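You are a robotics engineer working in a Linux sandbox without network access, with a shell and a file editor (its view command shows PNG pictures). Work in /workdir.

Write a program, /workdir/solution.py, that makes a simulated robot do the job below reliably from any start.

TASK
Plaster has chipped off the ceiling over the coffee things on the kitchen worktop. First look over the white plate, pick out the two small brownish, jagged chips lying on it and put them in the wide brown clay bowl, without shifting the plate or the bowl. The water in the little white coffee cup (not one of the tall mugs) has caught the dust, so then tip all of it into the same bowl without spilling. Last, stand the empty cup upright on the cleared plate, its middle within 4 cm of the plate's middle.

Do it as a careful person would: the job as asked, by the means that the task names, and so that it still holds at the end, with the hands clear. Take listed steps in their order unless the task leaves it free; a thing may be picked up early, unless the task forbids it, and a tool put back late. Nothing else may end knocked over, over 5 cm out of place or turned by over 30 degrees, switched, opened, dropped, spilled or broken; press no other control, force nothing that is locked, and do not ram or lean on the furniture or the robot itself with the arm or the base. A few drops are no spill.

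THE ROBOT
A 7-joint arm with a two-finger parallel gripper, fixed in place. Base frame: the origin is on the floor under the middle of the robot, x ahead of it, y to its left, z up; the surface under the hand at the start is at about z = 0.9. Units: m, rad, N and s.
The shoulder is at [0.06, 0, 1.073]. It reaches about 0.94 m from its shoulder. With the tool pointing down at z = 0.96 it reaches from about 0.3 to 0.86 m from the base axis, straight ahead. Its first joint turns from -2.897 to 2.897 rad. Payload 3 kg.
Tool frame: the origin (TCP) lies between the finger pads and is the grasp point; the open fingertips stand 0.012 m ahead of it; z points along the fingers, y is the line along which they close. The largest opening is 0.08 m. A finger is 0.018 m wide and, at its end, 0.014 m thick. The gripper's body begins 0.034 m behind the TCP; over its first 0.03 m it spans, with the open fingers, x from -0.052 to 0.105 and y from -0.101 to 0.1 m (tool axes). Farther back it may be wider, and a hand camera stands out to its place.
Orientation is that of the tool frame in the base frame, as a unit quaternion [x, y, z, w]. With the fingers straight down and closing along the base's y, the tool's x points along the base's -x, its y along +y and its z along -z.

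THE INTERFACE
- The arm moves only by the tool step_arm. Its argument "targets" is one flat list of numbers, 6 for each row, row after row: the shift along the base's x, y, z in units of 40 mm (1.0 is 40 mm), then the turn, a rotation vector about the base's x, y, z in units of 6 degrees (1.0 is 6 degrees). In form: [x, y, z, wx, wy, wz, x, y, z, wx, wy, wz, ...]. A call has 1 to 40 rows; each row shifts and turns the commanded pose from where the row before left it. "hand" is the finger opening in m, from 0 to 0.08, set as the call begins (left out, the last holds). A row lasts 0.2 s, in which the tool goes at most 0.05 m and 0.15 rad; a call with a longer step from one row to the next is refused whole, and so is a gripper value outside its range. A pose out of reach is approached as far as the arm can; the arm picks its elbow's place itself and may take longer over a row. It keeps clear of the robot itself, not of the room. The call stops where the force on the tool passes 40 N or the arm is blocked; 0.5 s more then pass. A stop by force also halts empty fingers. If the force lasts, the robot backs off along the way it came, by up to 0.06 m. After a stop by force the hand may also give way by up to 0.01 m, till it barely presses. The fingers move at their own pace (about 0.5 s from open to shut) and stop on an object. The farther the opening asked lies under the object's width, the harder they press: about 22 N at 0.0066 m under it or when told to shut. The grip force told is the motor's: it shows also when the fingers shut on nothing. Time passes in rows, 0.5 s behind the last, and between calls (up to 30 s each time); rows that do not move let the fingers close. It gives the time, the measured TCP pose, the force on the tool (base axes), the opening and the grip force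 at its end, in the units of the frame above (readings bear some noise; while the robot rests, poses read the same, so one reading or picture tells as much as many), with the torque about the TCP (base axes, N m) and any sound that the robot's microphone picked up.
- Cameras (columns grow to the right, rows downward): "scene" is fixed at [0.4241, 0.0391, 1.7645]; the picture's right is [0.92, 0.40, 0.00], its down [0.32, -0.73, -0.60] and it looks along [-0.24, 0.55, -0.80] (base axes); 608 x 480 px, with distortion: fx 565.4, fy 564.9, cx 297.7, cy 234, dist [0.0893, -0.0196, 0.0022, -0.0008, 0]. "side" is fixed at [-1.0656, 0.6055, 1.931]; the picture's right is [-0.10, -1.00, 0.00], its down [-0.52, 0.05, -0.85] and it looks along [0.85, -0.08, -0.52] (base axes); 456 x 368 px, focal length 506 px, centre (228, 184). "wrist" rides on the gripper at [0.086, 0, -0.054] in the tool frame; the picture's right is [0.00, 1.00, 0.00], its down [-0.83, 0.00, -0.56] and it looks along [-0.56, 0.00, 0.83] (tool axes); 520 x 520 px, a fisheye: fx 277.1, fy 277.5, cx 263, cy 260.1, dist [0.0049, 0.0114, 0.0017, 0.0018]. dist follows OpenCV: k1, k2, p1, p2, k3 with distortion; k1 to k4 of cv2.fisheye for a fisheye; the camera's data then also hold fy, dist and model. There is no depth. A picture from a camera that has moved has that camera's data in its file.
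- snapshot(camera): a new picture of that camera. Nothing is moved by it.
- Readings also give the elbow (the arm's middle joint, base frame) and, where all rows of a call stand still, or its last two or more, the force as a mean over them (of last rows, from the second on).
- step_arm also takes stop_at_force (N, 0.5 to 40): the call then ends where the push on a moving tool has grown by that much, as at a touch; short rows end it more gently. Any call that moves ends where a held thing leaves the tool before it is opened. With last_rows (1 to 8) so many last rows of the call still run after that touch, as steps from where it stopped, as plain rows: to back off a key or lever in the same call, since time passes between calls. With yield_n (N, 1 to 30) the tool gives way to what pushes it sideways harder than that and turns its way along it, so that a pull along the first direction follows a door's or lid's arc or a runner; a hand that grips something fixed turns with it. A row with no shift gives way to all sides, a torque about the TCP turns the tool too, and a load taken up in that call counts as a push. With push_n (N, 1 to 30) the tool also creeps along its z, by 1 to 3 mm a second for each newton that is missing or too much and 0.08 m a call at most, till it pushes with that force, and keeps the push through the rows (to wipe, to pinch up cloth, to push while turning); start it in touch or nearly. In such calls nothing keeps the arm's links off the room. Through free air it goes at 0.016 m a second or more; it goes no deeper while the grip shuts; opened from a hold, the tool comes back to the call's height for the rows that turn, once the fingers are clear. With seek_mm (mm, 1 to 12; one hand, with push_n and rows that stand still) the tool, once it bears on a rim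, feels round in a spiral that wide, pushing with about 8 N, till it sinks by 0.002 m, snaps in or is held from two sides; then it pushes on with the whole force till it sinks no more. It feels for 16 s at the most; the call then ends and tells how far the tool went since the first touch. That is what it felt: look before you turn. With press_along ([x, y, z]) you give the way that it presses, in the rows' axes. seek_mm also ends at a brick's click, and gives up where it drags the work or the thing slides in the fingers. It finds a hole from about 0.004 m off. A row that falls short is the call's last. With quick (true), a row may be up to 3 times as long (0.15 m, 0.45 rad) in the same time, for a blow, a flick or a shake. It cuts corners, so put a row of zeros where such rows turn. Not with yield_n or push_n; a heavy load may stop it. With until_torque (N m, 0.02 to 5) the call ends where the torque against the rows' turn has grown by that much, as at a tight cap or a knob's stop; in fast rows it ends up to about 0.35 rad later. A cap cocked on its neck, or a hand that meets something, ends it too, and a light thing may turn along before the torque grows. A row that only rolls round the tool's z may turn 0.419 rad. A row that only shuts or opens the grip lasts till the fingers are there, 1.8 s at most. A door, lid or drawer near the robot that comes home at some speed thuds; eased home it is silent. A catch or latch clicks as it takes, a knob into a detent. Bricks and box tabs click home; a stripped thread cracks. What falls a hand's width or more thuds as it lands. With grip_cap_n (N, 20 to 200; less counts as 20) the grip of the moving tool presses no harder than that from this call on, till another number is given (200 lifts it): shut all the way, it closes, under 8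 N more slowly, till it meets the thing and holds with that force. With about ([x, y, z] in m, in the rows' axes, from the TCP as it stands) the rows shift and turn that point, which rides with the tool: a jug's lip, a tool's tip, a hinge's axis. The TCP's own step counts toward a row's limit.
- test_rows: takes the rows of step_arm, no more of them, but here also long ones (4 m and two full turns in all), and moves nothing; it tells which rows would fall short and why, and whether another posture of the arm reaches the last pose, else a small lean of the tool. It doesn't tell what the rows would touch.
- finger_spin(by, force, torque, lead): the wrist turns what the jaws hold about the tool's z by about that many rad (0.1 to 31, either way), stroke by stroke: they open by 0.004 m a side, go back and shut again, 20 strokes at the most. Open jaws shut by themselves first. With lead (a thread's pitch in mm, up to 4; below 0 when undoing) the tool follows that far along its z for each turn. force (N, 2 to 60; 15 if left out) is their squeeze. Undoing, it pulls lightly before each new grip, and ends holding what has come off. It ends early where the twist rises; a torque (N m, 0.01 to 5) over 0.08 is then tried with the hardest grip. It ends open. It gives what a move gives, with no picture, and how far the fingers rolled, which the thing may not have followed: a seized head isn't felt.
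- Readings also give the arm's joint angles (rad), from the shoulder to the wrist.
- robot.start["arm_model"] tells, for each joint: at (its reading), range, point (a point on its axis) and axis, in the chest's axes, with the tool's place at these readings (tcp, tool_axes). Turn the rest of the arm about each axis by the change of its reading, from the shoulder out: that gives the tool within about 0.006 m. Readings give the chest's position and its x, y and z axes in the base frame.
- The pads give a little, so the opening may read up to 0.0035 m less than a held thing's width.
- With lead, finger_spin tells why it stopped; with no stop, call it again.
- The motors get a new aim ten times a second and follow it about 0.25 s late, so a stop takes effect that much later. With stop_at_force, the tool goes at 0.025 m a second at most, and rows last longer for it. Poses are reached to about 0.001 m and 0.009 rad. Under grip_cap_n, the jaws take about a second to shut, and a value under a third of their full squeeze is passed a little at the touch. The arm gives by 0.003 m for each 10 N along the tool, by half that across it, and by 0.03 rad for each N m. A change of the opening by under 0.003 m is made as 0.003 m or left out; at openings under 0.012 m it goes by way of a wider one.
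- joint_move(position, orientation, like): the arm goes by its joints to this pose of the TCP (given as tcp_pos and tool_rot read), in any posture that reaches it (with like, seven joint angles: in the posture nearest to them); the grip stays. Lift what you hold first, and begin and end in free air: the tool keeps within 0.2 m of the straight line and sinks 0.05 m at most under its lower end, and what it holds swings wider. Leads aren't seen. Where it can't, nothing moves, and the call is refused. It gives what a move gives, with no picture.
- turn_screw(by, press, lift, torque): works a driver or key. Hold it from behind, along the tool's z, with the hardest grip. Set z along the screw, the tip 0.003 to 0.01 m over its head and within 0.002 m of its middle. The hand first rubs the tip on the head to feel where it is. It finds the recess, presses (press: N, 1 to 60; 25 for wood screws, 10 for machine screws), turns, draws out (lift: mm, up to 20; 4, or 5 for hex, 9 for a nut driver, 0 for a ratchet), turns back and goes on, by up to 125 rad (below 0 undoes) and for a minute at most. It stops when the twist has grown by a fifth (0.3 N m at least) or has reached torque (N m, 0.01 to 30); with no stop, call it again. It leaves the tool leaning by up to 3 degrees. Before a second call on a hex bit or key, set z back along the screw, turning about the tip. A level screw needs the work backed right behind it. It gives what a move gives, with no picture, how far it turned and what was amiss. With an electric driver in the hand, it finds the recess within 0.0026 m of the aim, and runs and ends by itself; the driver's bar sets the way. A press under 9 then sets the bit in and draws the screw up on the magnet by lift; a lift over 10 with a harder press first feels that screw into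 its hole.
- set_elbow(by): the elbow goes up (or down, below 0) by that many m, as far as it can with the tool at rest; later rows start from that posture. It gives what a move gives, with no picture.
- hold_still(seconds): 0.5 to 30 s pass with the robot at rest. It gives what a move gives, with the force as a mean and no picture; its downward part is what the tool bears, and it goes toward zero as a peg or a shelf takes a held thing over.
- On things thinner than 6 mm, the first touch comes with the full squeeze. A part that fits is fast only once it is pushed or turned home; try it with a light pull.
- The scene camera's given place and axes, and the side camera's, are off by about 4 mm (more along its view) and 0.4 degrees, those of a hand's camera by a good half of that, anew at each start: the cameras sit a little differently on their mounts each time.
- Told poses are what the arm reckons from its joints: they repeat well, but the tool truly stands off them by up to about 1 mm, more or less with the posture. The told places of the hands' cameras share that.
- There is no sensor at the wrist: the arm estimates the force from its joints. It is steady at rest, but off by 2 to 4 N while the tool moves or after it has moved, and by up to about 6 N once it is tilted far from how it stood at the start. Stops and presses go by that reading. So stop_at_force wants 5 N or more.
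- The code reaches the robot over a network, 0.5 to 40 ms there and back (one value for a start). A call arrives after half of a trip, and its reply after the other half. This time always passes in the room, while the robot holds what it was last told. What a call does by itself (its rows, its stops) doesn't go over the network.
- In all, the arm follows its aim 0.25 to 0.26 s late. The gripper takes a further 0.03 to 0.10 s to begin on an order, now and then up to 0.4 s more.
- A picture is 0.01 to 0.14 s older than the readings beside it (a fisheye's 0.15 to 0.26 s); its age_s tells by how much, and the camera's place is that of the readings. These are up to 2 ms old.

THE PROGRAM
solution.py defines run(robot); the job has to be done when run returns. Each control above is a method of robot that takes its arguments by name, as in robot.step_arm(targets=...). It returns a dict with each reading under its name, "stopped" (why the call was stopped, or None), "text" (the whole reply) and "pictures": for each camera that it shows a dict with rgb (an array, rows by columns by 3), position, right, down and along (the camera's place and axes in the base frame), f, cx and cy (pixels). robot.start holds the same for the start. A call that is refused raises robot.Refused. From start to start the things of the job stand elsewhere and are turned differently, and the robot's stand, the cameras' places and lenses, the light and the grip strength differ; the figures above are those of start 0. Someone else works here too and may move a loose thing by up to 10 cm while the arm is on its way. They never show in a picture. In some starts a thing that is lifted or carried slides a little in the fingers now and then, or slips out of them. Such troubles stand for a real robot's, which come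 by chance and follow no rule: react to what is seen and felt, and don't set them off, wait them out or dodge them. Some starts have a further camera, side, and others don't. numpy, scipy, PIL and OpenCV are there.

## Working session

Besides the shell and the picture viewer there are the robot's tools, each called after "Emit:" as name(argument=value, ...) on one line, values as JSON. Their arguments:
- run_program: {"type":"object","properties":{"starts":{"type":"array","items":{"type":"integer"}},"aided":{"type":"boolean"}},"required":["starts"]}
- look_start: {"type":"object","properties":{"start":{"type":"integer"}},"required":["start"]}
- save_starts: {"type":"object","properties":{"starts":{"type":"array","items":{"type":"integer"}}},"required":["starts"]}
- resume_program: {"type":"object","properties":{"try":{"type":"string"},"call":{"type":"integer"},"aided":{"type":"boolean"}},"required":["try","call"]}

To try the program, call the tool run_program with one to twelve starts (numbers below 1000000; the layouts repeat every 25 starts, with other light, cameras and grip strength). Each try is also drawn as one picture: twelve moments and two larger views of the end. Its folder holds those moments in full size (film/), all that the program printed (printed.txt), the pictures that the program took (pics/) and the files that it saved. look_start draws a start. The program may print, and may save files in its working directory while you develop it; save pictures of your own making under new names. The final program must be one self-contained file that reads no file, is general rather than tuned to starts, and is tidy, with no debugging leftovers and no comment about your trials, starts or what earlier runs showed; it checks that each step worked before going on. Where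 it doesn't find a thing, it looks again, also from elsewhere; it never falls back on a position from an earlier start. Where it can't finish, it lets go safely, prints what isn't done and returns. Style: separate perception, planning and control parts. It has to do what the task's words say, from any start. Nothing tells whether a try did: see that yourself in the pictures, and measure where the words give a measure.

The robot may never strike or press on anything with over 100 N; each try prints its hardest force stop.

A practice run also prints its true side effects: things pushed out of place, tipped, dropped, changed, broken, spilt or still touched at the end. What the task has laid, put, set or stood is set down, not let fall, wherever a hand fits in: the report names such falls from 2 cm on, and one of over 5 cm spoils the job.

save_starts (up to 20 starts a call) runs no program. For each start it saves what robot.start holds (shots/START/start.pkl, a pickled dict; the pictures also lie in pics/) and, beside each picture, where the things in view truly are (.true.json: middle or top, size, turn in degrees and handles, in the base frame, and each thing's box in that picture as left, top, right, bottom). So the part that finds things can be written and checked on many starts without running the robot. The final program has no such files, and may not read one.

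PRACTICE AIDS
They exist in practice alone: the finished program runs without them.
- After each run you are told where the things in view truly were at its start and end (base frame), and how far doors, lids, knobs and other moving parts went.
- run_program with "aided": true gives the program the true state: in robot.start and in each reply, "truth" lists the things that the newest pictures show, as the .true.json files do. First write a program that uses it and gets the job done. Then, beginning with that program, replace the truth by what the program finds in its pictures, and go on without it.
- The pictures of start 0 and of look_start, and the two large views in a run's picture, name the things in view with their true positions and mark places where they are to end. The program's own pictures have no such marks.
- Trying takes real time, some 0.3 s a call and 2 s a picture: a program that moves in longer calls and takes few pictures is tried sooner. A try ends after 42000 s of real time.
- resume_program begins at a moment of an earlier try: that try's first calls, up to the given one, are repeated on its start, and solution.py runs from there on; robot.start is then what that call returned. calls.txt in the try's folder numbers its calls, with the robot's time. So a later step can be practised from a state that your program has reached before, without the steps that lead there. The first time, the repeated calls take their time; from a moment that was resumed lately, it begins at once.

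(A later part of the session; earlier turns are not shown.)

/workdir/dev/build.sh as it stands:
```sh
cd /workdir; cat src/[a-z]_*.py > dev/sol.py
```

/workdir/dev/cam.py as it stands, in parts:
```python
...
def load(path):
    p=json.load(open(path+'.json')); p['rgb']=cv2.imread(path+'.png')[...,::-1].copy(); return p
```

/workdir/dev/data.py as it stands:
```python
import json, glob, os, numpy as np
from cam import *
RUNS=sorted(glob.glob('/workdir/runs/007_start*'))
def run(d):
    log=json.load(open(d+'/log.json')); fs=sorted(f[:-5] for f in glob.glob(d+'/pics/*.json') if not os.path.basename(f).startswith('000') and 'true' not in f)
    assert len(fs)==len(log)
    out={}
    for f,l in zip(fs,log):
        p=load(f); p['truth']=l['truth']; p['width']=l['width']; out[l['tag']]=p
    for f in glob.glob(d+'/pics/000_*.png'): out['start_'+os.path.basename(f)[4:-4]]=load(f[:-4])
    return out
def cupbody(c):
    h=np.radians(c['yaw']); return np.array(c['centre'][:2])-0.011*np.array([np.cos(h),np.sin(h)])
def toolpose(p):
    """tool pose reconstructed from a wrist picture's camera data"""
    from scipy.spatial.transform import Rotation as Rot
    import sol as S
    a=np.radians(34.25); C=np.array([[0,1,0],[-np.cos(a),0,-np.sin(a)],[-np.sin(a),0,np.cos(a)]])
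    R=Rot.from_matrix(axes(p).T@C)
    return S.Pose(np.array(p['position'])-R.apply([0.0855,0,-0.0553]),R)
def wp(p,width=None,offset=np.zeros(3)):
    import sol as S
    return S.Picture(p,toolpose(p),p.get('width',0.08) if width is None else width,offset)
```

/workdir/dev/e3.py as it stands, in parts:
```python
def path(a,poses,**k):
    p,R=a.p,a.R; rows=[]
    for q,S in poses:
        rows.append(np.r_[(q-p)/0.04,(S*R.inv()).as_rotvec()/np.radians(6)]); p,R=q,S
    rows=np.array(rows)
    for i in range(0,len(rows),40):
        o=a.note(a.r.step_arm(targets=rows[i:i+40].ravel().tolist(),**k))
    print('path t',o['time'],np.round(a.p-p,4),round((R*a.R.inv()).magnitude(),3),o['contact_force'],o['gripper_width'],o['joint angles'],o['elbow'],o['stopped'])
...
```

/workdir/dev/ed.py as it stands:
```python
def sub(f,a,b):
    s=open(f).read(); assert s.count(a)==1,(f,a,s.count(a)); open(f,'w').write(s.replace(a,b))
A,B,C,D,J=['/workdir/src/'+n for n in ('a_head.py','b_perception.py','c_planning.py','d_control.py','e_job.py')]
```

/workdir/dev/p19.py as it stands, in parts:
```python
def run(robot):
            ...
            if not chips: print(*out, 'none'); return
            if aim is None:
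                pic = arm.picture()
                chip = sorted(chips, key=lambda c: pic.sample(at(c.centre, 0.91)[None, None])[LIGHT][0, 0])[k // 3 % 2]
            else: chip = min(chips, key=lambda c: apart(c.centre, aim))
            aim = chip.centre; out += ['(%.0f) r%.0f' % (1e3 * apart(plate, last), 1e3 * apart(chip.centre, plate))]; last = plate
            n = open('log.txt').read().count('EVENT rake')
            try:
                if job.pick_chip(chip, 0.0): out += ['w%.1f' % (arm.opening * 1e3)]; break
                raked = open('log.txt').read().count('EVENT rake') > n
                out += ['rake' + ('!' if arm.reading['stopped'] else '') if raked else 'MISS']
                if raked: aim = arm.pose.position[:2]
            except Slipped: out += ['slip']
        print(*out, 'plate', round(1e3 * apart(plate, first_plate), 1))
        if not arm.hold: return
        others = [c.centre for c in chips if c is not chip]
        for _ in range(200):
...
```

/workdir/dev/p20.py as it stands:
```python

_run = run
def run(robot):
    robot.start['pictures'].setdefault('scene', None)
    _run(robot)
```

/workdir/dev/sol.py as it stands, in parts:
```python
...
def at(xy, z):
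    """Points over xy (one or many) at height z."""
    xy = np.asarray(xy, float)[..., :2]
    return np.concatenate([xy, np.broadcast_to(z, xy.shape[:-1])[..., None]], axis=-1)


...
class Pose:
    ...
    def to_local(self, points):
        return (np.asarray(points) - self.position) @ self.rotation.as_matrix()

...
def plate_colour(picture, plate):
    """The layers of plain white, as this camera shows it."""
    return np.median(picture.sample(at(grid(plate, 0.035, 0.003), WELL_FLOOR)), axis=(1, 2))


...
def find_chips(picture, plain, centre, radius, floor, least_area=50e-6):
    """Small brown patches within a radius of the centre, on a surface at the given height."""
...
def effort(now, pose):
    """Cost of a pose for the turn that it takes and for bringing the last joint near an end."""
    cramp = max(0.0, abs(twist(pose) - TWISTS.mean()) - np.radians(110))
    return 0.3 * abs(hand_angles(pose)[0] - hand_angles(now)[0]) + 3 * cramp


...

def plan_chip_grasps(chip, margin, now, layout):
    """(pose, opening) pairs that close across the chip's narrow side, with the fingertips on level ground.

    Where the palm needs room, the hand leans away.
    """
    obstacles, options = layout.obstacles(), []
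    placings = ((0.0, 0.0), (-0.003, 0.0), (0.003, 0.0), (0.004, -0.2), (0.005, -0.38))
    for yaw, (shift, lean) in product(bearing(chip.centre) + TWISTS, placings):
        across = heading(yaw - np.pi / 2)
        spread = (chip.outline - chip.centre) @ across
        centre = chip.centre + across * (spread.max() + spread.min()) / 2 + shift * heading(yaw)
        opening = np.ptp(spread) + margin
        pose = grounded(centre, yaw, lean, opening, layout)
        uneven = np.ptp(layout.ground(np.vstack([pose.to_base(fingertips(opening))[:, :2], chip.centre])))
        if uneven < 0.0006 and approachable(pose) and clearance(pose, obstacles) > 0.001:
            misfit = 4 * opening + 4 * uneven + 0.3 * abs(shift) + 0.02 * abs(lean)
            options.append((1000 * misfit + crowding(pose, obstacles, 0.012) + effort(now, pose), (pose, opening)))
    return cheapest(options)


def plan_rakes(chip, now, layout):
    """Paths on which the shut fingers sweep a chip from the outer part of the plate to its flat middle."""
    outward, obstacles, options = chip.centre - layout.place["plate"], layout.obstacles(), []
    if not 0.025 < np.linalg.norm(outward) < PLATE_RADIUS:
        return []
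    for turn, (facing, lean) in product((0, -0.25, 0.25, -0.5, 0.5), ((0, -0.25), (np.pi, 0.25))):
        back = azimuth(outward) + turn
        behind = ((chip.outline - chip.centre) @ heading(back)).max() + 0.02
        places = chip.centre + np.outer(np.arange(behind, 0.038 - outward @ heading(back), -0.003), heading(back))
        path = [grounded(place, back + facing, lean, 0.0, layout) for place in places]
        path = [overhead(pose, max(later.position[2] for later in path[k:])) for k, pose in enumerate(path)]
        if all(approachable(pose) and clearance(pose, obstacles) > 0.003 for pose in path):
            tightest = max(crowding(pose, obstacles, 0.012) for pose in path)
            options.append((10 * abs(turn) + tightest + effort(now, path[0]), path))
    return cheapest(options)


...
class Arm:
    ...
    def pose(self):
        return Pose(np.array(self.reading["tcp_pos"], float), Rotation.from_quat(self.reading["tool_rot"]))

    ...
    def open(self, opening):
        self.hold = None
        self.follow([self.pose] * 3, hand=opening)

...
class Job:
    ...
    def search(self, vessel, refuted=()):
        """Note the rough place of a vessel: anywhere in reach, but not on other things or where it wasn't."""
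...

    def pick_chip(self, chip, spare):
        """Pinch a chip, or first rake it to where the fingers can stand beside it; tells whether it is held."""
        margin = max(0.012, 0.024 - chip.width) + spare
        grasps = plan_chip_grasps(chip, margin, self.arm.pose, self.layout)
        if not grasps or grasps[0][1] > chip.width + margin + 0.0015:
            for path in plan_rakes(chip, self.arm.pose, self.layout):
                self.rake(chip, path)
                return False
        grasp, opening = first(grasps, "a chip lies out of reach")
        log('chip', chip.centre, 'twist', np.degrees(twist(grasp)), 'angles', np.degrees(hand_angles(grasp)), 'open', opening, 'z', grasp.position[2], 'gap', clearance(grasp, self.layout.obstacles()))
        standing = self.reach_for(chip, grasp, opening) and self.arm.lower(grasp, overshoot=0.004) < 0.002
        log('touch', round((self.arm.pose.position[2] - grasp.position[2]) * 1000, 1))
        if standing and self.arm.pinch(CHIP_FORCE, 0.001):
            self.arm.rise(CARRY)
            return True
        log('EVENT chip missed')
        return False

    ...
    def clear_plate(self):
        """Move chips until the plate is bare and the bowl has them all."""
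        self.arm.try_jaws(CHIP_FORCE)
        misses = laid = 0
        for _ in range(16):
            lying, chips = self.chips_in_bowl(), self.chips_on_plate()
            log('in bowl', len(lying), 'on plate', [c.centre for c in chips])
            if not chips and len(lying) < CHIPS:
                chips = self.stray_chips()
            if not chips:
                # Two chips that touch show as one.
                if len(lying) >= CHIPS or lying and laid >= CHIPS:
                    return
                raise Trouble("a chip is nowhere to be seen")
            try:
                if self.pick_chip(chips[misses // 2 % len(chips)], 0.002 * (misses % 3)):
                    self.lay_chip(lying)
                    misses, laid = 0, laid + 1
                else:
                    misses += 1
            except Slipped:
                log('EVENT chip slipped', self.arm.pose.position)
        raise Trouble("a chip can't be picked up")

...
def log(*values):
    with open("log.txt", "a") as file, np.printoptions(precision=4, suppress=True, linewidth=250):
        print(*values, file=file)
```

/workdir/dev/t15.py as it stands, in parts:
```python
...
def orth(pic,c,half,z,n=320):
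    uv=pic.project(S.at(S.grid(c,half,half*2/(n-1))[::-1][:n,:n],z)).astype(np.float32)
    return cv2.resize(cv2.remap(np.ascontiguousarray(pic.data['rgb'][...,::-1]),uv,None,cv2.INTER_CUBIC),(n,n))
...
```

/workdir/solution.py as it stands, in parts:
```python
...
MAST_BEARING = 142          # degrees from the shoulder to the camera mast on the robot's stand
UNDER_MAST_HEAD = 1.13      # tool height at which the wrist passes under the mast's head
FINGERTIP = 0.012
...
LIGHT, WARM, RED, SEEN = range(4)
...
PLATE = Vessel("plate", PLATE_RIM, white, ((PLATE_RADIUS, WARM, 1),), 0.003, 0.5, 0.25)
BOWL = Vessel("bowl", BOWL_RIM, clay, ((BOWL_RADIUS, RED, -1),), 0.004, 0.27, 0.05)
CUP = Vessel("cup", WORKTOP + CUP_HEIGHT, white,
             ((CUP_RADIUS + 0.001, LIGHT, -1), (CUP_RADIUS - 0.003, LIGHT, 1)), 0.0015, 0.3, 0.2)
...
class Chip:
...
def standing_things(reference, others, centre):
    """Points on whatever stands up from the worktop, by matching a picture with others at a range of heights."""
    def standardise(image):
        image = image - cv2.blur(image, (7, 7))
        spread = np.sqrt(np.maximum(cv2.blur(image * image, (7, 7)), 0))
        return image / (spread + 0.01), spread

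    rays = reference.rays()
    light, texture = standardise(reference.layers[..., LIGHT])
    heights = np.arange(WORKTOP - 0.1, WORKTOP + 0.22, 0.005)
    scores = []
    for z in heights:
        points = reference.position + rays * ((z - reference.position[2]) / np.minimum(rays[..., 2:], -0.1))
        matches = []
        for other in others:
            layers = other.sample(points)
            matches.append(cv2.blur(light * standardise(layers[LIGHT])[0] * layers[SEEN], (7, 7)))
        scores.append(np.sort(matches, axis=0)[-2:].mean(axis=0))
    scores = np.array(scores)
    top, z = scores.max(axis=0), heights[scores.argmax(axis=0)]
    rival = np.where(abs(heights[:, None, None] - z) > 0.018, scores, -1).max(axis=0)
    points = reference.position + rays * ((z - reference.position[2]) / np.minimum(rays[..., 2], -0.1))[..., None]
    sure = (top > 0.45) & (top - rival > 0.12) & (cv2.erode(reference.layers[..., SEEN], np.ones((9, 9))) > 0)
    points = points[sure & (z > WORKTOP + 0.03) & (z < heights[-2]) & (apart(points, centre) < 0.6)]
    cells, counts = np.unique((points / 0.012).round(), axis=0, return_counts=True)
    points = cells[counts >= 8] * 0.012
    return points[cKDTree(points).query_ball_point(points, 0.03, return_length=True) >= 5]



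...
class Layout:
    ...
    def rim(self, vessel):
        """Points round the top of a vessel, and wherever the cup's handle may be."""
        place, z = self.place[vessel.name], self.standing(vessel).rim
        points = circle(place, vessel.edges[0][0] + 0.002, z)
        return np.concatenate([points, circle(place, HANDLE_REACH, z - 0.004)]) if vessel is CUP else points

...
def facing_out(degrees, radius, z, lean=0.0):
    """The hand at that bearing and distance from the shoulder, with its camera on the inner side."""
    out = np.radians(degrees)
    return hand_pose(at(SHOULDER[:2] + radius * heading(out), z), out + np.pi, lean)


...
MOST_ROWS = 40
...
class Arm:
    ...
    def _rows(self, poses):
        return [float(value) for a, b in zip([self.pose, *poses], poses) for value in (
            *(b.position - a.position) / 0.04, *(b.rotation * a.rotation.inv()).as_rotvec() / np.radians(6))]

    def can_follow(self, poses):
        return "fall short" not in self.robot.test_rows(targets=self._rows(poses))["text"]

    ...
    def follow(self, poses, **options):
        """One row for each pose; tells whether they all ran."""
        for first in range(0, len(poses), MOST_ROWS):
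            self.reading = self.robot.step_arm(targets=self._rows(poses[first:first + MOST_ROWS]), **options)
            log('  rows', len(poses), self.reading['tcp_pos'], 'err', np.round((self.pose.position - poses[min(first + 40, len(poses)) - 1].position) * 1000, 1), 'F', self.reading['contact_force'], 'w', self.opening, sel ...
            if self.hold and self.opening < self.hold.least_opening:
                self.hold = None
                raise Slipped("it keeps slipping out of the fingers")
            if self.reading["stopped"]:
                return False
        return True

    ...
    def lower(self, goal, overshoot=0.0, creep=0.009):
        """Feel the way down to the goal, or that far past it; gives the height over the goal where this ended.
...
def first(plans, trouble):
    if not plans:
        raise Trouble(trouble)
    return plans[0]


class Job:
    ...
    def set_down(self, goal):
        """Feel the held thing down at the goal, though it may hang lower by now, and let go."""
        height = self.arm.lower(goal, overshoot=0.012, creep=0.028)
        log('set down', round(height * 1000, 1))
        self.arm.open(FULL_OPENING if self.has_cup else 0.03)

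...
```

Emit:
run_program(starts=[610,612,603], aided=true)

```text
start 610: the program ran to its end; ended at 313 s after 153 calls; force stops 0; side effects: none; picture: runs/068_start610/film.png
truly, at the start (base frame, m): plaster flake middle [0.229, 0.511, 0.91], turned 0.0 degrees; clay bowl middle [0.526, 0.535, 0.931], turned -148.0 degrees; plaster flake middle [0.29, 0.55, 0.91], turned 1.0 degrees; coffee cup middle [0.067, 0.649, 0.926], turned -120.0 degrees; side plate middle [0.26, 0.53, 0.908], turned 0.0 degrees; cleaning cloth middle [-0.09, 0.579, 0.905], its own corners [[-0.134, 0.525, 0.903], [-0.129, 0.523, 0.905], [-0.127, 0.524, 0.906], [-0.132, 0.527, 0.909]], 27% lying open
truly, at the end (base frame, m): plaster flake middle [0.306, 0.566, 0.911], turned -140.0 degrees; clay bowl middle [0.526, 0.535, 0.931], turned -148.0 degrees; plaster flake middle [0.262, 0.48, 0.912], turned -82.0 degrees; coffee cup middle [0.067, 0.649, 0.926], turned -120.0 degrees; side plate middle [0.26, 0.539, 0.908], turned 0.0 degrees; mug middle [0.396, 0.808, 0.947], turned 10.0 degrees; storage crock middle [0.505, 0.83, 0.985], turned 0.0 degrees; mug middle [0.225, 0.881, 0.947], turned 80.0 degrees; mug middle [0.325, 0.899, 0.947], turned -20.0 degrees; programme dial middle [0.091, 0.412, 0.763], turned to 0.0 degrees (shut 0.0, open 300.0); crock lid middle [0.505, 0.83, 1.086], turned 0.0 degrees; cream pot middle [0.075, 0.815, 0.933], turned 0.0 degrees; mug middle [0.119, 0.903, 0.947], turned 170.0 degrees; spin speed dial middle [-0.01, 0.412, 0.755], turned to 60.0 degrees (shut 0.0, open 120.0); cleaning cloth middle [-0.09, 0.579, 0.905], its own corners [[-0.134, 0.525, 0.903], [-0.129, 0.523, 0.905], [-0.127, 0.524,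 0.906], [-0.132, 0.527, 0.909]], 27% lying open; patterned jug middle [0.665, 0.855, 0.962], turned -160.0 degrees
truly, parts that move: programme dial turns from 0 (shut) to 300 (open) degrees: 0 at the start, 0 to 0 on the way, 0 at the end; spin speed dial turns from 0 (shut) to 120 (open) degrees: 60 at the start, 60 to 60 on the way, 60 at the end; oven timer dial turns from 0 (shut) to 270 (open) degrees: -0 at the start, -0 to -0 on the way, -0 at the end; half load button slides from 0 (shut) to 4 (open) mm: -0 at the start, -0 to -0 on the way, -0 at the end; washer start button slides from 0 (shut) to 4 (open) mm: -0 at the start, -0 to -0 on the way, -0 at the end; washer power button slides from 0 (shut) to 4 (open) mm: -0 at the start, -0 to -0 on the way, -0 at the end
(1) r39 w4.7 plate 0.0
(2) r71 rake (0) r22 w4.9 plate 1.9
(2) r53 rake (1) r23 w5.5 plate 3.4
(4) r35 w14.6 plate 7.0
(1) r68 rake (0) r25 w14.6 plate 8.8
(2) r62 rake (0) r21 w15.0 plate 8.9

start 612: the program ran to its end; ended at 224 s after 127 calls; force stops 0; side effects: flake is still touched; picture: runs/068_start612/film.png
truly, at the start (base frame, m): plaster flake middle [0.179, 0.511, 0.91], turned 0.0 degrees; clay bowl middle [0.458, 0.619, 0.931], turned -104.0 degrees; plaster flake middle [0.24, 0.55, 0.91], turned 1.0 degrees; coffee cup middle [0.025, 0.545, 0.926], turned -49.0 degrees; side plate middle [0.21, 0.53, 0.908], turned 0.0 degrees
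truly, at the end (base frame, m): plaster flake middle [0.173, 0.513, 0.911], turned 10.0 degrees; clay bowl middle [0.458, 0.619, 0.931], turned -104.0 degrees; plaster flake middle [0.193, 0.538, 0.91], turned 156.0 degrees; coffee cup middle [0.025, 0.545, 0.926], turned -49.0 degrees; side plate middle [0.214, 0.533, 0.908], turned -1.0 degrees; mug middle [0.346, 0.808, 0.947], turned 10.0 degrees; cream pot middle [0.025, 0.815, 0.933], turned 0.0 degrees; mug middle [0.175, 0.881, 0.947], turned 80.0 degrees; cleaning cloth middle [-0.14, 0.579, 0.905], its own corners [[-0.184, 0.525, 0.903], [-0.179, 0.523, 0.905], [-0.177, 0.524, 0.906], [-0.182, 0.527, 0.909]], 27% lying open; mug middle [0.275, 0.899, 0.947], turned -20.0 degrees; mug middle [0.069, 0.903, 0.947], turned 170.0 degrees; storage crock middle [0.455, 0.83, 0.985], turned 0.0 degrees; oven timer dial middle [0.456, 0.28, 0.785], turned to -0.0 degrees (shut 0.0, open 270.0); crock lid middle [0.455, 0.83, 1.086], turned 0.0 degrees
truly, parts that move: oven timer dial turns from 0 (shut) to 270 (open) degrees: -0 at the start, -0 to -0 on the way, -0 at the end
(3) r39 slip (0) r40 rake (0) r25 w4.3 plate 0.0
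(2) r68 rake (0) r25 w4.0 plate 2.5
(2) r57 rake (0) r25 MISS (0) r25 MISS (0) r25 MISS (0) r25 MISS (0) r25 MISS plate 4.6

start 603: the program ran to its end; ended at 306 s after 141 calls; force stops 1, the hardest at 42 N; side effects: none; picture: runs/068_start603/film.png
truly, at the start (base frame, m): plaster flake middle [0.229, 0.511, 0.91], turned 0.0 degrees; clay bowl middle [0.541, 0.539, 0.931], turned -7.0 degrees; plaster flake middle [0.29, 0.55, 0.91], turned 1.0 degrees; coffee cup middle [0.073, 0.694, 0.926], turned -49.0 degrees; side plate middle [0.26, 0.53, 0.908], turned 0.0 degrees
truly, at the end (base frame, m): plaster flake middle [0.205, 0.509, 0.913], turned -128.0 degrees; clay bowl middle [0.541, 0.539, 0.931], turned -7.0 degrees; plaster flake middle [0.309, 0.531, 0.91], turned 7.0 degrees; coffee cup middle [0.073, 0.694, 0.926], turned -49.0 degrees; side plate middle [0.262, 0.532, 0.908], turned 0.0 degrees; cleaning cloth middle [-0.09, 0.579, 0.905], its own corners [[-0.134, 0.525, 0.903], [-0.129, 0.523, 0.905], [-0.127, 0.524, 0.906], [-0.132, 0.527, 0.909]], 27% lying open; cream pot middle [0.075, 0.815, 0.933], turned 0.0 degrees; mug middle [0.396, 0.808, 0.947], turned 10.0 degrees; mug middle [0.225, 0.881, 0.947], turned 80.0 degrees; mug middle [0.119, 0.903, 0.947], turned 170.0 degrees; oven timer dial middle [0.506, 0.28, 0.785], turned to -0.0 degrees (shut 0.0, open 270.0); mug middle [0.325, 0.899, 0.947], turned -20.0 degrees; cinnamon jar middle [0.06, 0.935, 0.944], turned 0.0 degrees
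truly, parts that move: oven timer dial turns from 0 (shut) to 270 (open) degrees: -0 at the start, -0 to -0 on the way, -0 at the end
(1) r39 w5.1 plate 0.0
(0) r47 rake (0) r20 MISS (0) r26 w4.8 plate 0.1
(1) r51 rake (0) r25 w4.4 plate 0.6
(1) r39 w14.5 plate 1.2
(1) r73 rake! (1) r40 w14.5 plate 0.5
(1) r77 rake (0) r26 w14.7 plate 0.6
```

```bash
cd /workdir; sed 's/ q \[.*\] el \[[^]]*\]//; s/stopped in row \([0-9]*\): the force on the tool \(changed\|passed\).*/STOP \1 \2/' runs/068_start612/log.txt | tail -62 | head -42 | cut -c1-170; ls runs/068_start612/pics | grep wrist.png | tail -12
```

```text
EVENT rake [0.158  0.5471] [346.1134  14.3239  -0.    ] 16
  rows 5 [0.1332, 0.5537, 1.0299] err [ 0.2  0.4 -0.1] F [-0.3, 0.0, 0.9] w 0.0498 0.0 
  rows 5 [0.1323, 0.5534, 0.968] err [-0.7  0.1 -0. ] F [-0.1, 0.2, 1.3] w 0.0498 0.1 
  rows 3 [0.1323, 0.5533, 0.968] err [ 0.  -0.1  0. ] F [-0.2, 0.1, 1.2] w 0.0 7.2 
  rows 20 [0.1335, 0.553, 0.9284] err [ 0.5 -0.3  4.4] F [-1.4, 0.1, 2.4] w 0.0 7.3 STOP 19 changed
sweep True 1.4
  rows 18 [0.1763, 0.5434, 0.9238] err [-0.4  0.9  0.6] F [-2.5, 1.0, 2.7] w 0.0 7.7 
  rows 10 [0.1762, 0.5431, 1.0295] err [-0.1 -0.3 -0.5] F [-0.2, 1.4, -0.1] w 0.0 7.5 
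  rows 5 [0.1855, 0.5424, 1.0301] err [0.8 0.7 0.1] F [-1.0, 2.3, -0.1] w 0.0 7.6 
measure plate 0.86 [0.2139 0.5334] 0.0949 1.0
chip [0.1899 0.5394] twist 270.0 angles [346.457   0.     -0.   ] open 0.02398455229840046 z 0.92 gap 0.03699999999999999
  rows 3 [0.1889, 0.5389, 1.0298] err [-1.1 -0.7 -0.2] F [-0.9, 2.5, -0.2] w 0.0241 0.0 
  rows 5 [0.1902, 0.5397, 0.9601] err [0.2 0.1 0.1] F [-1.0, 0.1, 0.4] w 0.0241 0.0 
  rows 20 [0.1902, 0.5391, 0.9267] err [ 0.2 -0.5 10.7] F [-0.9, -0.2, 0.8] w 0.0241 0.0 STOP 12 changed
  rows 2 [0.1901, 0.5392, 0.931] err [-0.1  0.1  0.3] F [-0.3, 1.1, -0.9] w 0.0241 0.1 
  rows 16 [0.1901, 0.5403, 0.9268] err [ 0.1  0.7 10.8] F [-0.4, 0.2, 0.0] w 0.0241 0.0 STOP 7 changed
touch 6.8
EVENT chip missed
  rows 10 [0.1899, 0.5398, 1.0298] err [-0.2 -0.5 -0.2] F [-1.5, 1.2, 0.2] w 0.0241 0.0 
  rows 3 [0.1857, 0.5416, 1.0297] err [ 0.7 -0.2 -0.3] F [0.0, 1.3, 0.7] w 0.0241 0.0 
measure plate 0.86 [0.2137 0.5335] 0.095 1.0
chip [0.1895 0.5396] twist 274.99880670934266 angles [351.5051  -0.      -0.    ] open 0.024009765823198925 z 0.92 gap 0.03699999999999999
  rows 4 [0.1893, 0.5403, 1.0305] err [-0.2  0.6  0.5] F [-0.1, 0.7, -0.6] w 0.0241 0.0 
  rows 5 [0.1891, 0.5399, 0.9599] err [-0.4  0.2 -0.1] F [-0.8, 1.5, 0.1] w 0.0241 0.0 
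  rows 20 [0.1895, 0.5392, 0.927] err [-0.  -0.5 11. ] F [0.0, 0.5, 0.6] w 0.0241 0.1 STOP 13 changed
  rows 2 [0.1895, 0.5392, 0.9309] err [ 0.   0.  -0.1] F [0.7, 0.4, -0.1] w 0.0241 0.0 
  rows 16 [0.1898, 0.5401, 0.9271] err [ 0.3  0.4 11.1] F [-0.5, 0.4, 0.0] w 0.0241 0.0 STOP 9 changed
touch 7.1
EVENT chip missed
  rows 10 [0.1895, 0.5394, 1.0297] err [-0.3 -0.7 -0.3] F [1.1, -0.1, -0.6] w 0.0241 0.0 
  rows 3 [0.1843, 0.5396, 1.0303] err [0.1 0.4 0.3] F [-0.1, 3.0, -1.3] w 0.0241 0.1 
measure plate 0.86 [0.214  0.5335] 0.095 1.0
chip [0.1899 0.5396] twist 274.99753234200034 angles [351.4661   0.      -0.    ] open 0.023993050100029133 z 0.92 gap 0.03699999999999999
  rows 3 [0.1905, 0.5394, 1.0298] err [ 0.6 -0.5 -0.2] F [-2.0, 0.6, -0.4] w 0.0241 0.0 
  rows 5 [0.1895, 0.5403, 0.9596] err [-0.4  0.4 -0.4] F [0.0, 0.8, 1.6] w 0.0241 0.1 
  rows 20 [0.1901, 0.5398, 0.9268] err [ 0.2 -0.1 10.8] F [-1.5, 0.3, 0.1] w 0.0241 0.0 STOP 14 changed
  rows 2 [0.1904, 0.5398, 0.9308] err [0.3 0.  0. ] F [-0.1, 0.1, -1.0] w 0.0241 0.1 
  rows 16 [0.1892, 0.5397, 0.9268] err [-0.7 -0.2 10.8] F [-0.7, 0.7, 0.5] w 0.0241 0.0 STOP 8 changed
touch 6.8
EVENT chip missed
  rows 10 [0.1895, 0.54, 1.03] err [0.3 0.3 0. ] F [-0.9, 1.3, -0.6] w 0.0241 0.0 
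  rows 3 [0.1844, 0.537, 1.0301] err [0.2 0.3 0.1] F [-0.2, 0.3, -0.1] w 0.0241 0.2 
095_wrist.png
099_wrist.png
106_wrist.png
109_wrist.png
116_wrist.png
120_wrist.png
127_wrist.png
130_wrist.png
137_wrist.png
140_wrist.png
147_wrist.png
150_wrist.png
```

```bash
cd /workdir/dev; cat > t26.py <<'E'
from t15 import *
d='../runs/068_start612'
L=open(d+'/log.txt').read(); off=np.array(re.search(r'offset \[(.*?)\]',L).group(1).split(),float)
plate=np.array([0.2139,0.5334]); ims=[]
for n,o in (('095',0.02),('106',0.0),('109',0.024),('116',0.024)):
    p=wp(load(d+'/pics/%s_wrist'%n),o,off)
    if n=='095': plain=S.plate_colour(p,plate)
    cs=S.find_chips(p,plain,plate,0.095,S.WELL_FLOOR)
    print(n,p.tool.position,[(c.centre.round(4),round(c.width,4)) for c in cs])
    ims.append(orth(p,np.array([0.18,0.53]),0.045,0.9115,300))
cv2.imwrite('../v/a.png',np.hstack(ims))
E
python t26.py
```

```text
095 [0.1832172  0.53974324 1.03009548] [(array([0.1838, 0.5104]), np.float64(0.0116)), (array([0.1579, 0.5472]), np.float64(0.01))]
106 [0.18540423 0.54255088 1.02974756] [(array([0.1844, 0.5105]), np.float64(0.0115)), (array([0.1897, 0.5395]), np.float64(0.0096))]
109 [0.19037618 0.53967055 0.95995582] [(array([0.1847, 0.5102]), np.float64(0.0112)), (array([0.19  , 0.5391]), np.float64(0.0097))]
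116 [0.18544933 0.54196035 1.0295906 ] [(array([0.183 , 0.5108]), np.float64(0.0116)), (array([0.1895, 0.5395]), np.float64(0.0096))]
```

View /workdir/v/a.png

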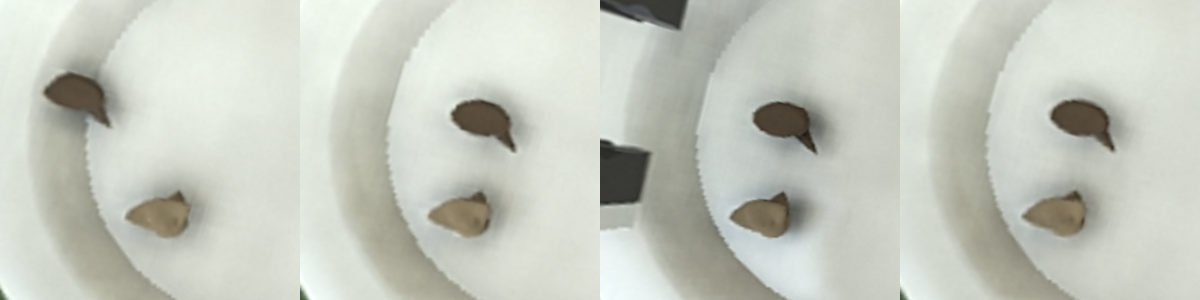

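```bash
cd /workdir/dev; cat > e1.py <<'E'
from ed import *
sub(C,'''def plan_chip_grasps(chip, margin, now, layout):
''','''def treads_on(chips, pose, opening):
    """Whether the fingers would come down on one of these chips, or shut on it."""
    outlines = (abs(pose.to_local(at(chip.outline, pose.position[2]))) for chip in chips)
    return any(((points[:, 0] < 0.013) & (points[:, 1] < opening / 2 + 0.018)).any() for points in outlines)


def plan_chip_grasps(chip, neighbours, margin, now, layout):
''')
sub(C,'''            misfit = 4 * opening + 4 * uneven + 0.3 * abs(shift) + 0.02 * abs(lean)
''','''            misfit = 4 * (opening + uneven) + 0.3 * abs(shift) + 0.02 * abs(lean) + treads_on(neighbours, pose, opening)
''')
sub(C,'def plan_rakes(chip, now, layout):','def plan_rakes(chip, neighbours, now, layout):')
sub(C,'''            options.append((10 * abs(turn) + tightest + effort(now, path[0]), path))
''','''            misfit = 10 * abs(turn) + 30 * treads_on(neighbours, path[0], 0.0)
            options.append((misfit + tightest + effort(now, path[0]), path))
''')
sub(J,'def pick_chip(self, chip, spare):','def pick_chip(self, chip, neighbours, spare):')
sub(J,'plan_chip_grasps(chip, margin,','plan_chip_grasps(chip, neighbours, margin,')
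sub(J,'plan_rakes(chip, self.arm.pose','plan_rakes(chip, neighbours, self.arm.pose')
sub(J,'''            try:
                if self.pick_chip(chips[misses // 2 % len(chips)], 0.002 * (misses % 3)):
''','''            chip = chips.pop(misses // 2 % len(chips))
            try:
                if self.pick_chip(chip, chips, 0.002 * (misses % 3)):
''')
E
python e1.py; cd ..
sh dev/build.sh; cd dev; sed -i 's/job.pick_chip(chip, 0.0)/job.pick_chip(chip, [c for c in chips if c is not chip], 0.0)/' p19.py; grep -n plan_chip_grasps t9.py; sed -i 's/plan_chip_grasps(\([a-z]*\),/plan_chip_grasps(\1,[],/' t9.py; cd ..;  cat dev/sol.py dev/p20.py > solution.py; grep -n "snapshot" runs/068_start612/calls.txt | tail -12; sed -n 84,100p runs/068_start612/calls.txt
```

```text
19:        ch=S.Chip(f(c),f(ol)); mg=max(.012,.024-ch.width); G=S.plan_chip_grasps(ch,mg,now,L); K=S.plan_rakes(ch,now,L)
76:76 143.6 s snapshot
79:79 146.9 s snapshot
85:85 162.4 s snapshot
88:88 165.4 s snapshot
94:94 175.0 s snapshot
97:97 178.1 s snapshot
103:103 188.3 s snapshot
106:106 191.3 s snapshot
112:112 201.5 s snapshot
115:115 204.5 s snapshot
121:121 214.4 s snapshot
124:124 217.6 s snapshot
84 162.4 s step_arm
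85 162.4 s snapshot
86 163.8 s step_arm
87 165.4 s step_arm
88 165.4 s snapshot
89 168.4 s step_arm
90 169.3 s step_arm
91 171.2 s step_arm
92 173.8 s step_arm
93 174.9 s step_arm
94 175.0 s snapshot
95 176.5 s step_arm
96 178.1 s step_arm
97 178.1 s snapshot
98 181.2 s step_arm
99 182.1 s step_arm
100 184.6 s step_arm
```

```bash
cd /workdir/dev; sed -i 's/S.plan_rakes(ch,now/S.plan_rakes(ch,[],now/' t9.py; python t9.py | head -3; cd ..; python -c "import ast;ast.parse(open('solution.py').read())"
```

```text
0 y196 l0 tw120 o24.1 g34 sh3 k10 | y211 l0 tw140 o24.5 g6 sh0 k6
1 y17 l0 tw295 o24.0 g37 sh3 k10 | y202 l0 tw124 o24.2 g37 sh3 k10
2 y196 l0 tw125 o24.1 g37 sh3 k10 | y201 l0 tw134 o24.2 g37 sh3 k10
```

Emit:
resume_program(try="068_start612", call=85, aided=true)

```text
start 612: the program ran to its end; ended at 384 s after 119 calls; force stops 0; side effects: none; picture: runs/069_start612/film.png
truly, at the start (base frame, m): plaster flake middle [0.179, 0.511, 0.91], turned 0.0 degrees; clay bowl middle [0.458, 0.619, 0.931], turned -104.0 degrees; plaster flake middle [0.24, 0.55, 0.91], turned 1.0 degrees; coffee cup middle [0.025, 0.545, 0.926], turned -49.0 degrees; side plate middle [0.21, 0.53, 0.908], turned 0.0 degrees
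truly, at the end (base frame, m): clay bowl middle [0.458, 0.619, 0.931], turned -104.0 degrees; coffee cup middle [0.204, 0.534, 0.934], turned -178.0 degrees; side plate middle [0.214, 0.533, 0.908], turned -1.0 degrees
truly, parts that move: oven timer dial turns from 0 (shut) to 270 (open) degrees: -0 at the start, -0 to -0 on the way, -0 at the end; oven mode dial turns from 0 (shut) to 180 (open) degrees: 0 at the start, 0 to 0 on the way, 0 at the end
```

```bash
cd /workdir; grep -v "^  rows\|^measure\|^search" runs/069_start612/log.txt | cut -c1-170; cat dev/sum.py dev/bowls.py | head -60
```

```text
swing 165.2 [1.272, -0.625, 0.03, 2.346, 0.023, 1.122, -0.014] True None
offset [-0.0035  0.0002  0.0019]
quick False 3.5999999999999943
in bowl 0 on plate [array([0.1891, 0.54  ]), array([0.184 , 0.5111])]
EVENT rake [0.1891 0.54  ] [345.9005  14.3239  -0.    ] 6
sweep True 1.2
in bowl 0 on plate [array([0.1958, 0.539 ]), array([0.1846, 0.5104])]
chip [0.1958 0.539 ] twist 300.29488037477563 angles [375.8598  -0.      -0.    ] open 0.028223786066967165 z 0.92 gap 0.03699999999999999
touch 1.9
release [0.4586 0.6192 0.931 ] [377.2285  -0.      -0.    ]
in bowl 1 on plate [array([0.1846, 0.5112])]
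chip [0.1846 0.5112] twist 310.2963759782991 angles [386.3013  -0.      -0.    ] open 0.024394180224216726 z 0.92 gap 0.03699999999999999
touch 0.4
release [0.4709 0.6072 0.931 ] [385.9117  -0.      -0.    ]
in bowl 2 on plate []
tint -0.125
water True off plate 0.19776898594505102
spoke 0.31 0.06
handle 314.0 grasp [319.4028  12.      -0.    ] twist 225.00000000000003 gap 0.033264814954571315
pour twist 91.45263492553374 0 0.03454547536787925
tipped 
set down -0.7
tint -0.0
water False off plate 0.002641748971631651
bowl 
import sys,glob,re
for d in sorted(glob.glob('/workdir/runs/%s_start*'%sys.argv[1])):
    L=open(d+'/log.txt').read().replace('np.float64','').replace('array','').splitlines(); o=[]
    for l in L:
        if l.startswith('EVENT'): o.append('**'+l[6:70]+'**')
        elif l.startswith('touch'): o.append('t'+l[6:])
        elif l.startswith('set down'): o.append('sd'+l[9:])
        elif l.startswith('water'): w=l.split(); o.append('%s/%.3f'%(w[1][0],float(w[-1])))
        elif l.startswith('pour twist'): w=l.split(); o.append('p%d#%s,%.3f'%(float(w[2]),w[3],float(w[-1])))
        elif l.startswith('handle'): w=l.split(); o.append('tw%d,g%.3f'%(float(w[-3]),float(w[-1])))
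        elif l.startswith('tint'): o.append('w'+l[5:])
        elif l.startswith('spoke'): o.append('h'+l[6:].replace(' ','/'))
        elif l.startswith('quick True'): o.append('QUICK')
        elif l.startswith('low') and 'None' in l: o.append('!'+l[:9])
        elif 'passed its limit' in l or 'blocked' in l: o.append('FORCE')
    print(d.split('start')[1],' '.join(o))
import sys,glob,cv2,numpy as np
ds=[d for a in sys.argv[1:] for d in sorted(glob.glob('../runs/%s*'%a))]
ims=[]
for d in ds:
    f=sorted(glob.glob(d+'/pics/*wrist.png'))[-1]; im=cv2.resize(cv2.imread(f)[0:400,60:460],(400,400)); cv2.putText(im,d.split('/')[-1],(5,390),0,.6,(255,255,255),1); ims.append(im)
while len(ims)%3: ims.append(np.zeros_like(ims[0]))
cv2.imwrite('../v/a.png',np.vstack([np.hstack(ims[i:i+3]) for i in range(0,len(ims),3)]))
```

```bash
cd /workdir; cat > dev/final.py <<'E'
import ast,glob,re,builtins
text=''.join(open(f).read() for f in sorted(glob.glob('/workdir/src/[a-e]_*.py')))
text=text.replace('''        height = self.arm.lower(goal, overshoot=0.012, creep=0.028)
''','''        self.arm.lower(goal, overshoot=0.012, creep=0.028)
''')
text=''.join(l for l in text.splitlines(True) if not l.lstrip().startswith('log('))
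tree=ast.parse(text)
open('/workdir/solution.py','w').write(text)
loads={n.id for n in ast.walk(tree) if isinstance(n,ast.Name) and isinstance(n.ctx,ast.Load)}|{n.attr for n in ast.walk(tree) if isinstance(n,ast.Attribute) and isinstance(n.ctx,ast.Load)}
stores={n.id for n in ast.walk(tree) if isinstance(n,ast.Name) and isinstance(n.ctx,ast.Store)}|{n.name for n in ast.walk(tree) if isinstance(n,(ast.FunctionDef,ast.ClassDef))}|{a.asname or a.name for n in ast.walk(tree) if isinstance(n,(ast.Import,ast.ImportFrom)) for a in n.names}|{n.attr for n in ast.walk(tree) if isinstance(n,ast.Attribute) and isinstance(n.ctx,ast.Store)}
print('unused',sorted(stores-loads))
args={n.arg for n in ast.walk(tree) if isinstance(n,ast.arg)}|{n.name for n in ast.walk(tree) if isinstance(n,ast.ExceptHandler)}
print('undefined',sorted({n.id for n in ast.walk(tree) if isinstance(n,ast.Name) and isinstance(n.ctx,ast.Load)}-stores-args-set(dir(builtins))))
for f in ast.walk(tree):
    if isinstance(f,ast.FunctionDef):
        l={n.id for n in ast.walk(f) if isinstance(n,ast.Name) and isinstance(n.ctx,ast.Load)}
        s={n.id for n in ast.walk(f) if isinstance(n,ast.Name) and isinstance(n.ctx,ast.Store)}|{n.arg for n in ast.walk(f) if isinstance(n,ast.arg)}
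        if s-l-{'_','self'}: print(f.name,s-l-{'_','self'})
print(len(text.splitlines()),'lines; long:',[(i+1,len(l)) for i,l in enumerate(text.splitlines()) if len(l)>120])
E
python dev/final.py; grep -n "log(" solution.py
```

```text
89:        red, green, blue = cv2.split(np.log(rgb + 6))
237:        log('measure', vessel.name, round(score, 2), centre, round(radius, 4), round(share, 2))
299:    log('tint', round(tint[WARM] + 2 * tint[RED], 3))
313:    log('spoke', round(score.max(), 2), round(score[abs(wrap(bearings - bearings[score.argmax()])) > 0.4].max(), 2))
724:            log('  rows', len(poses), self.reading['tcp_pos'], 'err', np.round((self.pose.position - poses[min(first + 40, len(poses)) - 1].position) * 1000, 1), 'F', self.reading['contact_force'], 'w', self.opening, self.reading['gripper_force'], 'q', self.reading['joint angles'], 'el', self.reading['elbow'], self.reading['stopped'] or '')
751:        log('swing', self.reading['time'], self.reading['joint angles'], self.is_at(goal), self.reading['stopped'])
793:        log('quick', self.quick_jaws, self.reading["time"] - began)
818:            log('tipped', self.picture() and self.picture('scene') and '')
865:            log('EVENT round the mast')
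894:                    log('search', vessel.name, score, place)
942:                log('offset', offset)
976:                    log('EVENT stray', chip.centre, [c.centre for c in chips])
993:        log('EVENT rake', chip.centre, np.degrees(hand_angles(path[0])), len(path))
998:            log('sweep', over_plate, round(height * 1000, 1))
1010:        log('chip', chip.centre, 'twist', np.degrees(twist(grasp)), 'angles', np.degrees(hand_angles(grasp)), 'open', opening, 'z', grasp.position[2], 'gap', clearance(grasp, self.layout.obstacles()))
1012:        log('touch', round((self.arm.pose.position[2] - grasp.position[2]) * 1000, 1))
1016:        log('EVENT chip missed')
1024:            log('release', goal.position, np.degrees(hand_angles(goal)))
1029:            log('EVENT release put off')
1039:            log('in bowl', len(lying), 'on plate', [c.centre for c in chips])
1055:                log('EVENT chip slipped', self.arm.pose.position)
1064:        log('handle', np.degrees(handle), 'grasp', np.degrees(hand_angles(grasp)), 'twist', np.degrees(twist(grasp)), 'gap', clearance(grasp, self.layout.obstacles(without=(CUP,))))
1068:            log('EVENT cup not there')
1074:        log('EVENT cup missed')
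1084:                log('EVENT cup slid')
1088:                log('EVENT bowl not there')
1092:            log('pour twist', np.degrees(twist(path[0])), [p is path for p in paths].index(True), min(clearance(p, self.layout.obstacles(without=(CUP, BOWL))) for p in path))
1096:                log('EVENT cup slid')
1101:            log('EVENT pour put off')
1107:        log('set down', round(height * 1000, 1))
1128:            log('EVENT plate not there')
1138:            log('water', wet, 'off plate', apart(cup, self.layout.place["plate"]))
1152:                log('EVENT cup slipped')
1177:    log('bowl', not steps and job.look_at(BOWL, 0.015) and '')
1184:def log(*values):Traceback (most recent call last):
  File "/workdir/dev/final.py", line 7, in <module>
    tree=ast.parse(text)
    return compile(source, filename, mode, flags,
                   _feature_version=feature_version, optimize=optimize)
  File "<unknown>", line 1036
    raise Trouble("a chip can't be picked up")
IndentationError: expected an indented block after 'except' statement on line 1035
```

```bash
cd /workdir/dev; cat > e1.py <<'E'
from ed import *
sub(J,'''                log('EVENT chip slipped', self.arm.pose.position)
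''','''                print("A chip slipped out of the fingers.")
                log('EVENT chip slipped', self.arm.pose.position)
''')
E
python e1.py; cd ..; sh dev/build.sh; python dev/final.py; grep -n "log(" solution.py; awk 'length>120 {print FILENAME":"NR": "$0}' solution.py
```

```text
unused ['_', '__init__', 'run', 'texture']
undefined []
standing_things {'texture'}
1149 lines; long: [(274, 122), (477, 121), (495, 128), (547, 127), (791, 122), (1067, 122)]
89:        red, green, blue = cv2.split(np.log(rgb + 6))
solution.py:274:     brown = cv2.morphologyEx(brown.astype(np.uint8), cv2.MORPH_OPEN, cv2.getStructuringElement(cv2.MORPH_ELLIPSE, (7, 7)))
solution.py:477:         rims = [self.rim(vessel) for vessel in (PLATE, BOWL, CUP) if vessel.name in self.place and vessel not in without]
solution.py:495:     outside = [facing_out(MAST_BEARING + turn, radius, UNDER_MAST_HEAD) for turn, radius in ((-17, 0.48), (8, 0.5), (33, 0.45))]
solution.py:547:     return np.array([(x, side * (opening / 2 + y), FINGERTIP) for x, side, y in product((-0.009, 0.009), (-1, 1), (0, 0.013))])
solution.py:791:         """Grip a flat, brittle thing and lift it before it can roll and jam against the ground; tells whether it is held.
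solution.py:1067:             path = first([path for path in paths if self.arm.can_follow(path)], "the arm can't tip the cup over the bowl")
```

```bash
cd /workdir/dev; cat > e1.py <<'E'
from ed import *
sub(B,'''    brown = cv2.morphologyEx(brown.astype(np.uint8), cv2.MORPH_OPEN, cv2.getStructuringElement(cv2.MORPH_ELLIPSE, (7, 7)))
    count, labels = cv2.connectedComponents(brown)
''','''    speck = cv2.getStructuringElement(cv2.MORPH_ELLIPSE, (7, 7))
    count, labels = cv2.connectedComponents(cv2.morphologyEx(brown.astype(np.uint8), cv2.MORPH_OPEN, speck))
''')
sub(B,'''        spread = np.sqrt(np.maximum(cv2.blur(image * image, (7, 7)), 0))
        return image / (spread + 0.01), spread
''','''        return image / (np.sqrt(np.maximum(cv2.blur(image * image, (7, 7)), 0)) + 0.01)
''')
sub(B,'light, texture = standardise(','light = standardise(')
sub(B,'standardise(layers[LIGHT])[0] *','standardise(layers[LIGHT]) *')
sub(C,'''        rims = [self.rim(vessel) for vessel in (PLATE, BOWL, CUP) if vessel.name in self.place and vessel not in without]
        return np.concatenate([self.others, *rims])
''','''        vessels = [vessel for vessel in (PLATE, BOWL, CUP) if vessel.name in self.place and vessel not in without]
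        return np.concatenate([self.others, *map(self.rim, vessels)])
''')
sub(C,'''    outside = [facing_out(MAST_BEARING + turn, radius, UNDER_MAST_HEAD) for turn, radius in ((-17, 0.48), (8, 0.5), (33, 0.45))]
    return outside + [facing_out(MAST_BEARING + turn, 0.15, UNDER_MAST_HEAD) for turn in (33, 0, -33, -66)]
''','''    outside, inside = [(-17, 0.48), (8, 0.5), (33, 0.45)], [(turn, 0.15) for turn in (33, 0, -33, -66)]
    return [facing_out(MAST_BEARING + turn, radius, UNDER_MAST_HEAD) for turn, radius in outside + inside]
''')
sub(C,'''    return np.array([(x, side * (opening / 2 + y), FINGERTIP) for x, side, y in product((-0.009, 0.009), (-1, 1), (0, 0.013))])
''','''    corners = product((-0.009, 0.009), (-1, 1), (0, 0.013))
    return np.array([(x, side * (opening / 2 + y), FINGERTIP) for x, side, y in corners])
''')
sub(D,'''Grip a flat, brittle thing and lift it before it can roll and jam against the ground; tells whether it is held.''','''Grip a flat, brittle thing and lift it before it can roll and jam on the ground; tells whether it is held.''')
sub(D,'''        for first in range(0, len(poses), MOST_ROWS):
            self.reading = self.robot.step_arm(targets=self._rows(poses[first:first + MOST_ROWS]), **options)
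''','''        for begin in range(0, len(poses), MOST_ROWS):
            self.reading = self.robot.step_arm(targets=self._rows(poses[begin:begin + MOST_ROWS]), **options)
''')
sub(D,'poses[min(first + 40','poses[min(begin + 40')
sub(J,'''            path = first([path for path in paths if self.arm.can_follow(path)], "the arm can't tip the cup over the bowl")
''','''            path = first(list(filter(self.arm.can_follow, paths)), "the arm can't tip the cup over the bowl")
''')
E
python e1.py; cd ..; sh dev/build.sh; python dev/final.py; cp solution.py old/solution_final1.py; rm -rf old/src_final1; cp -r src old/src_final1
```

```text
unused ['_', '__init__', 'run']
undefined []
1149 lines; long: []
```

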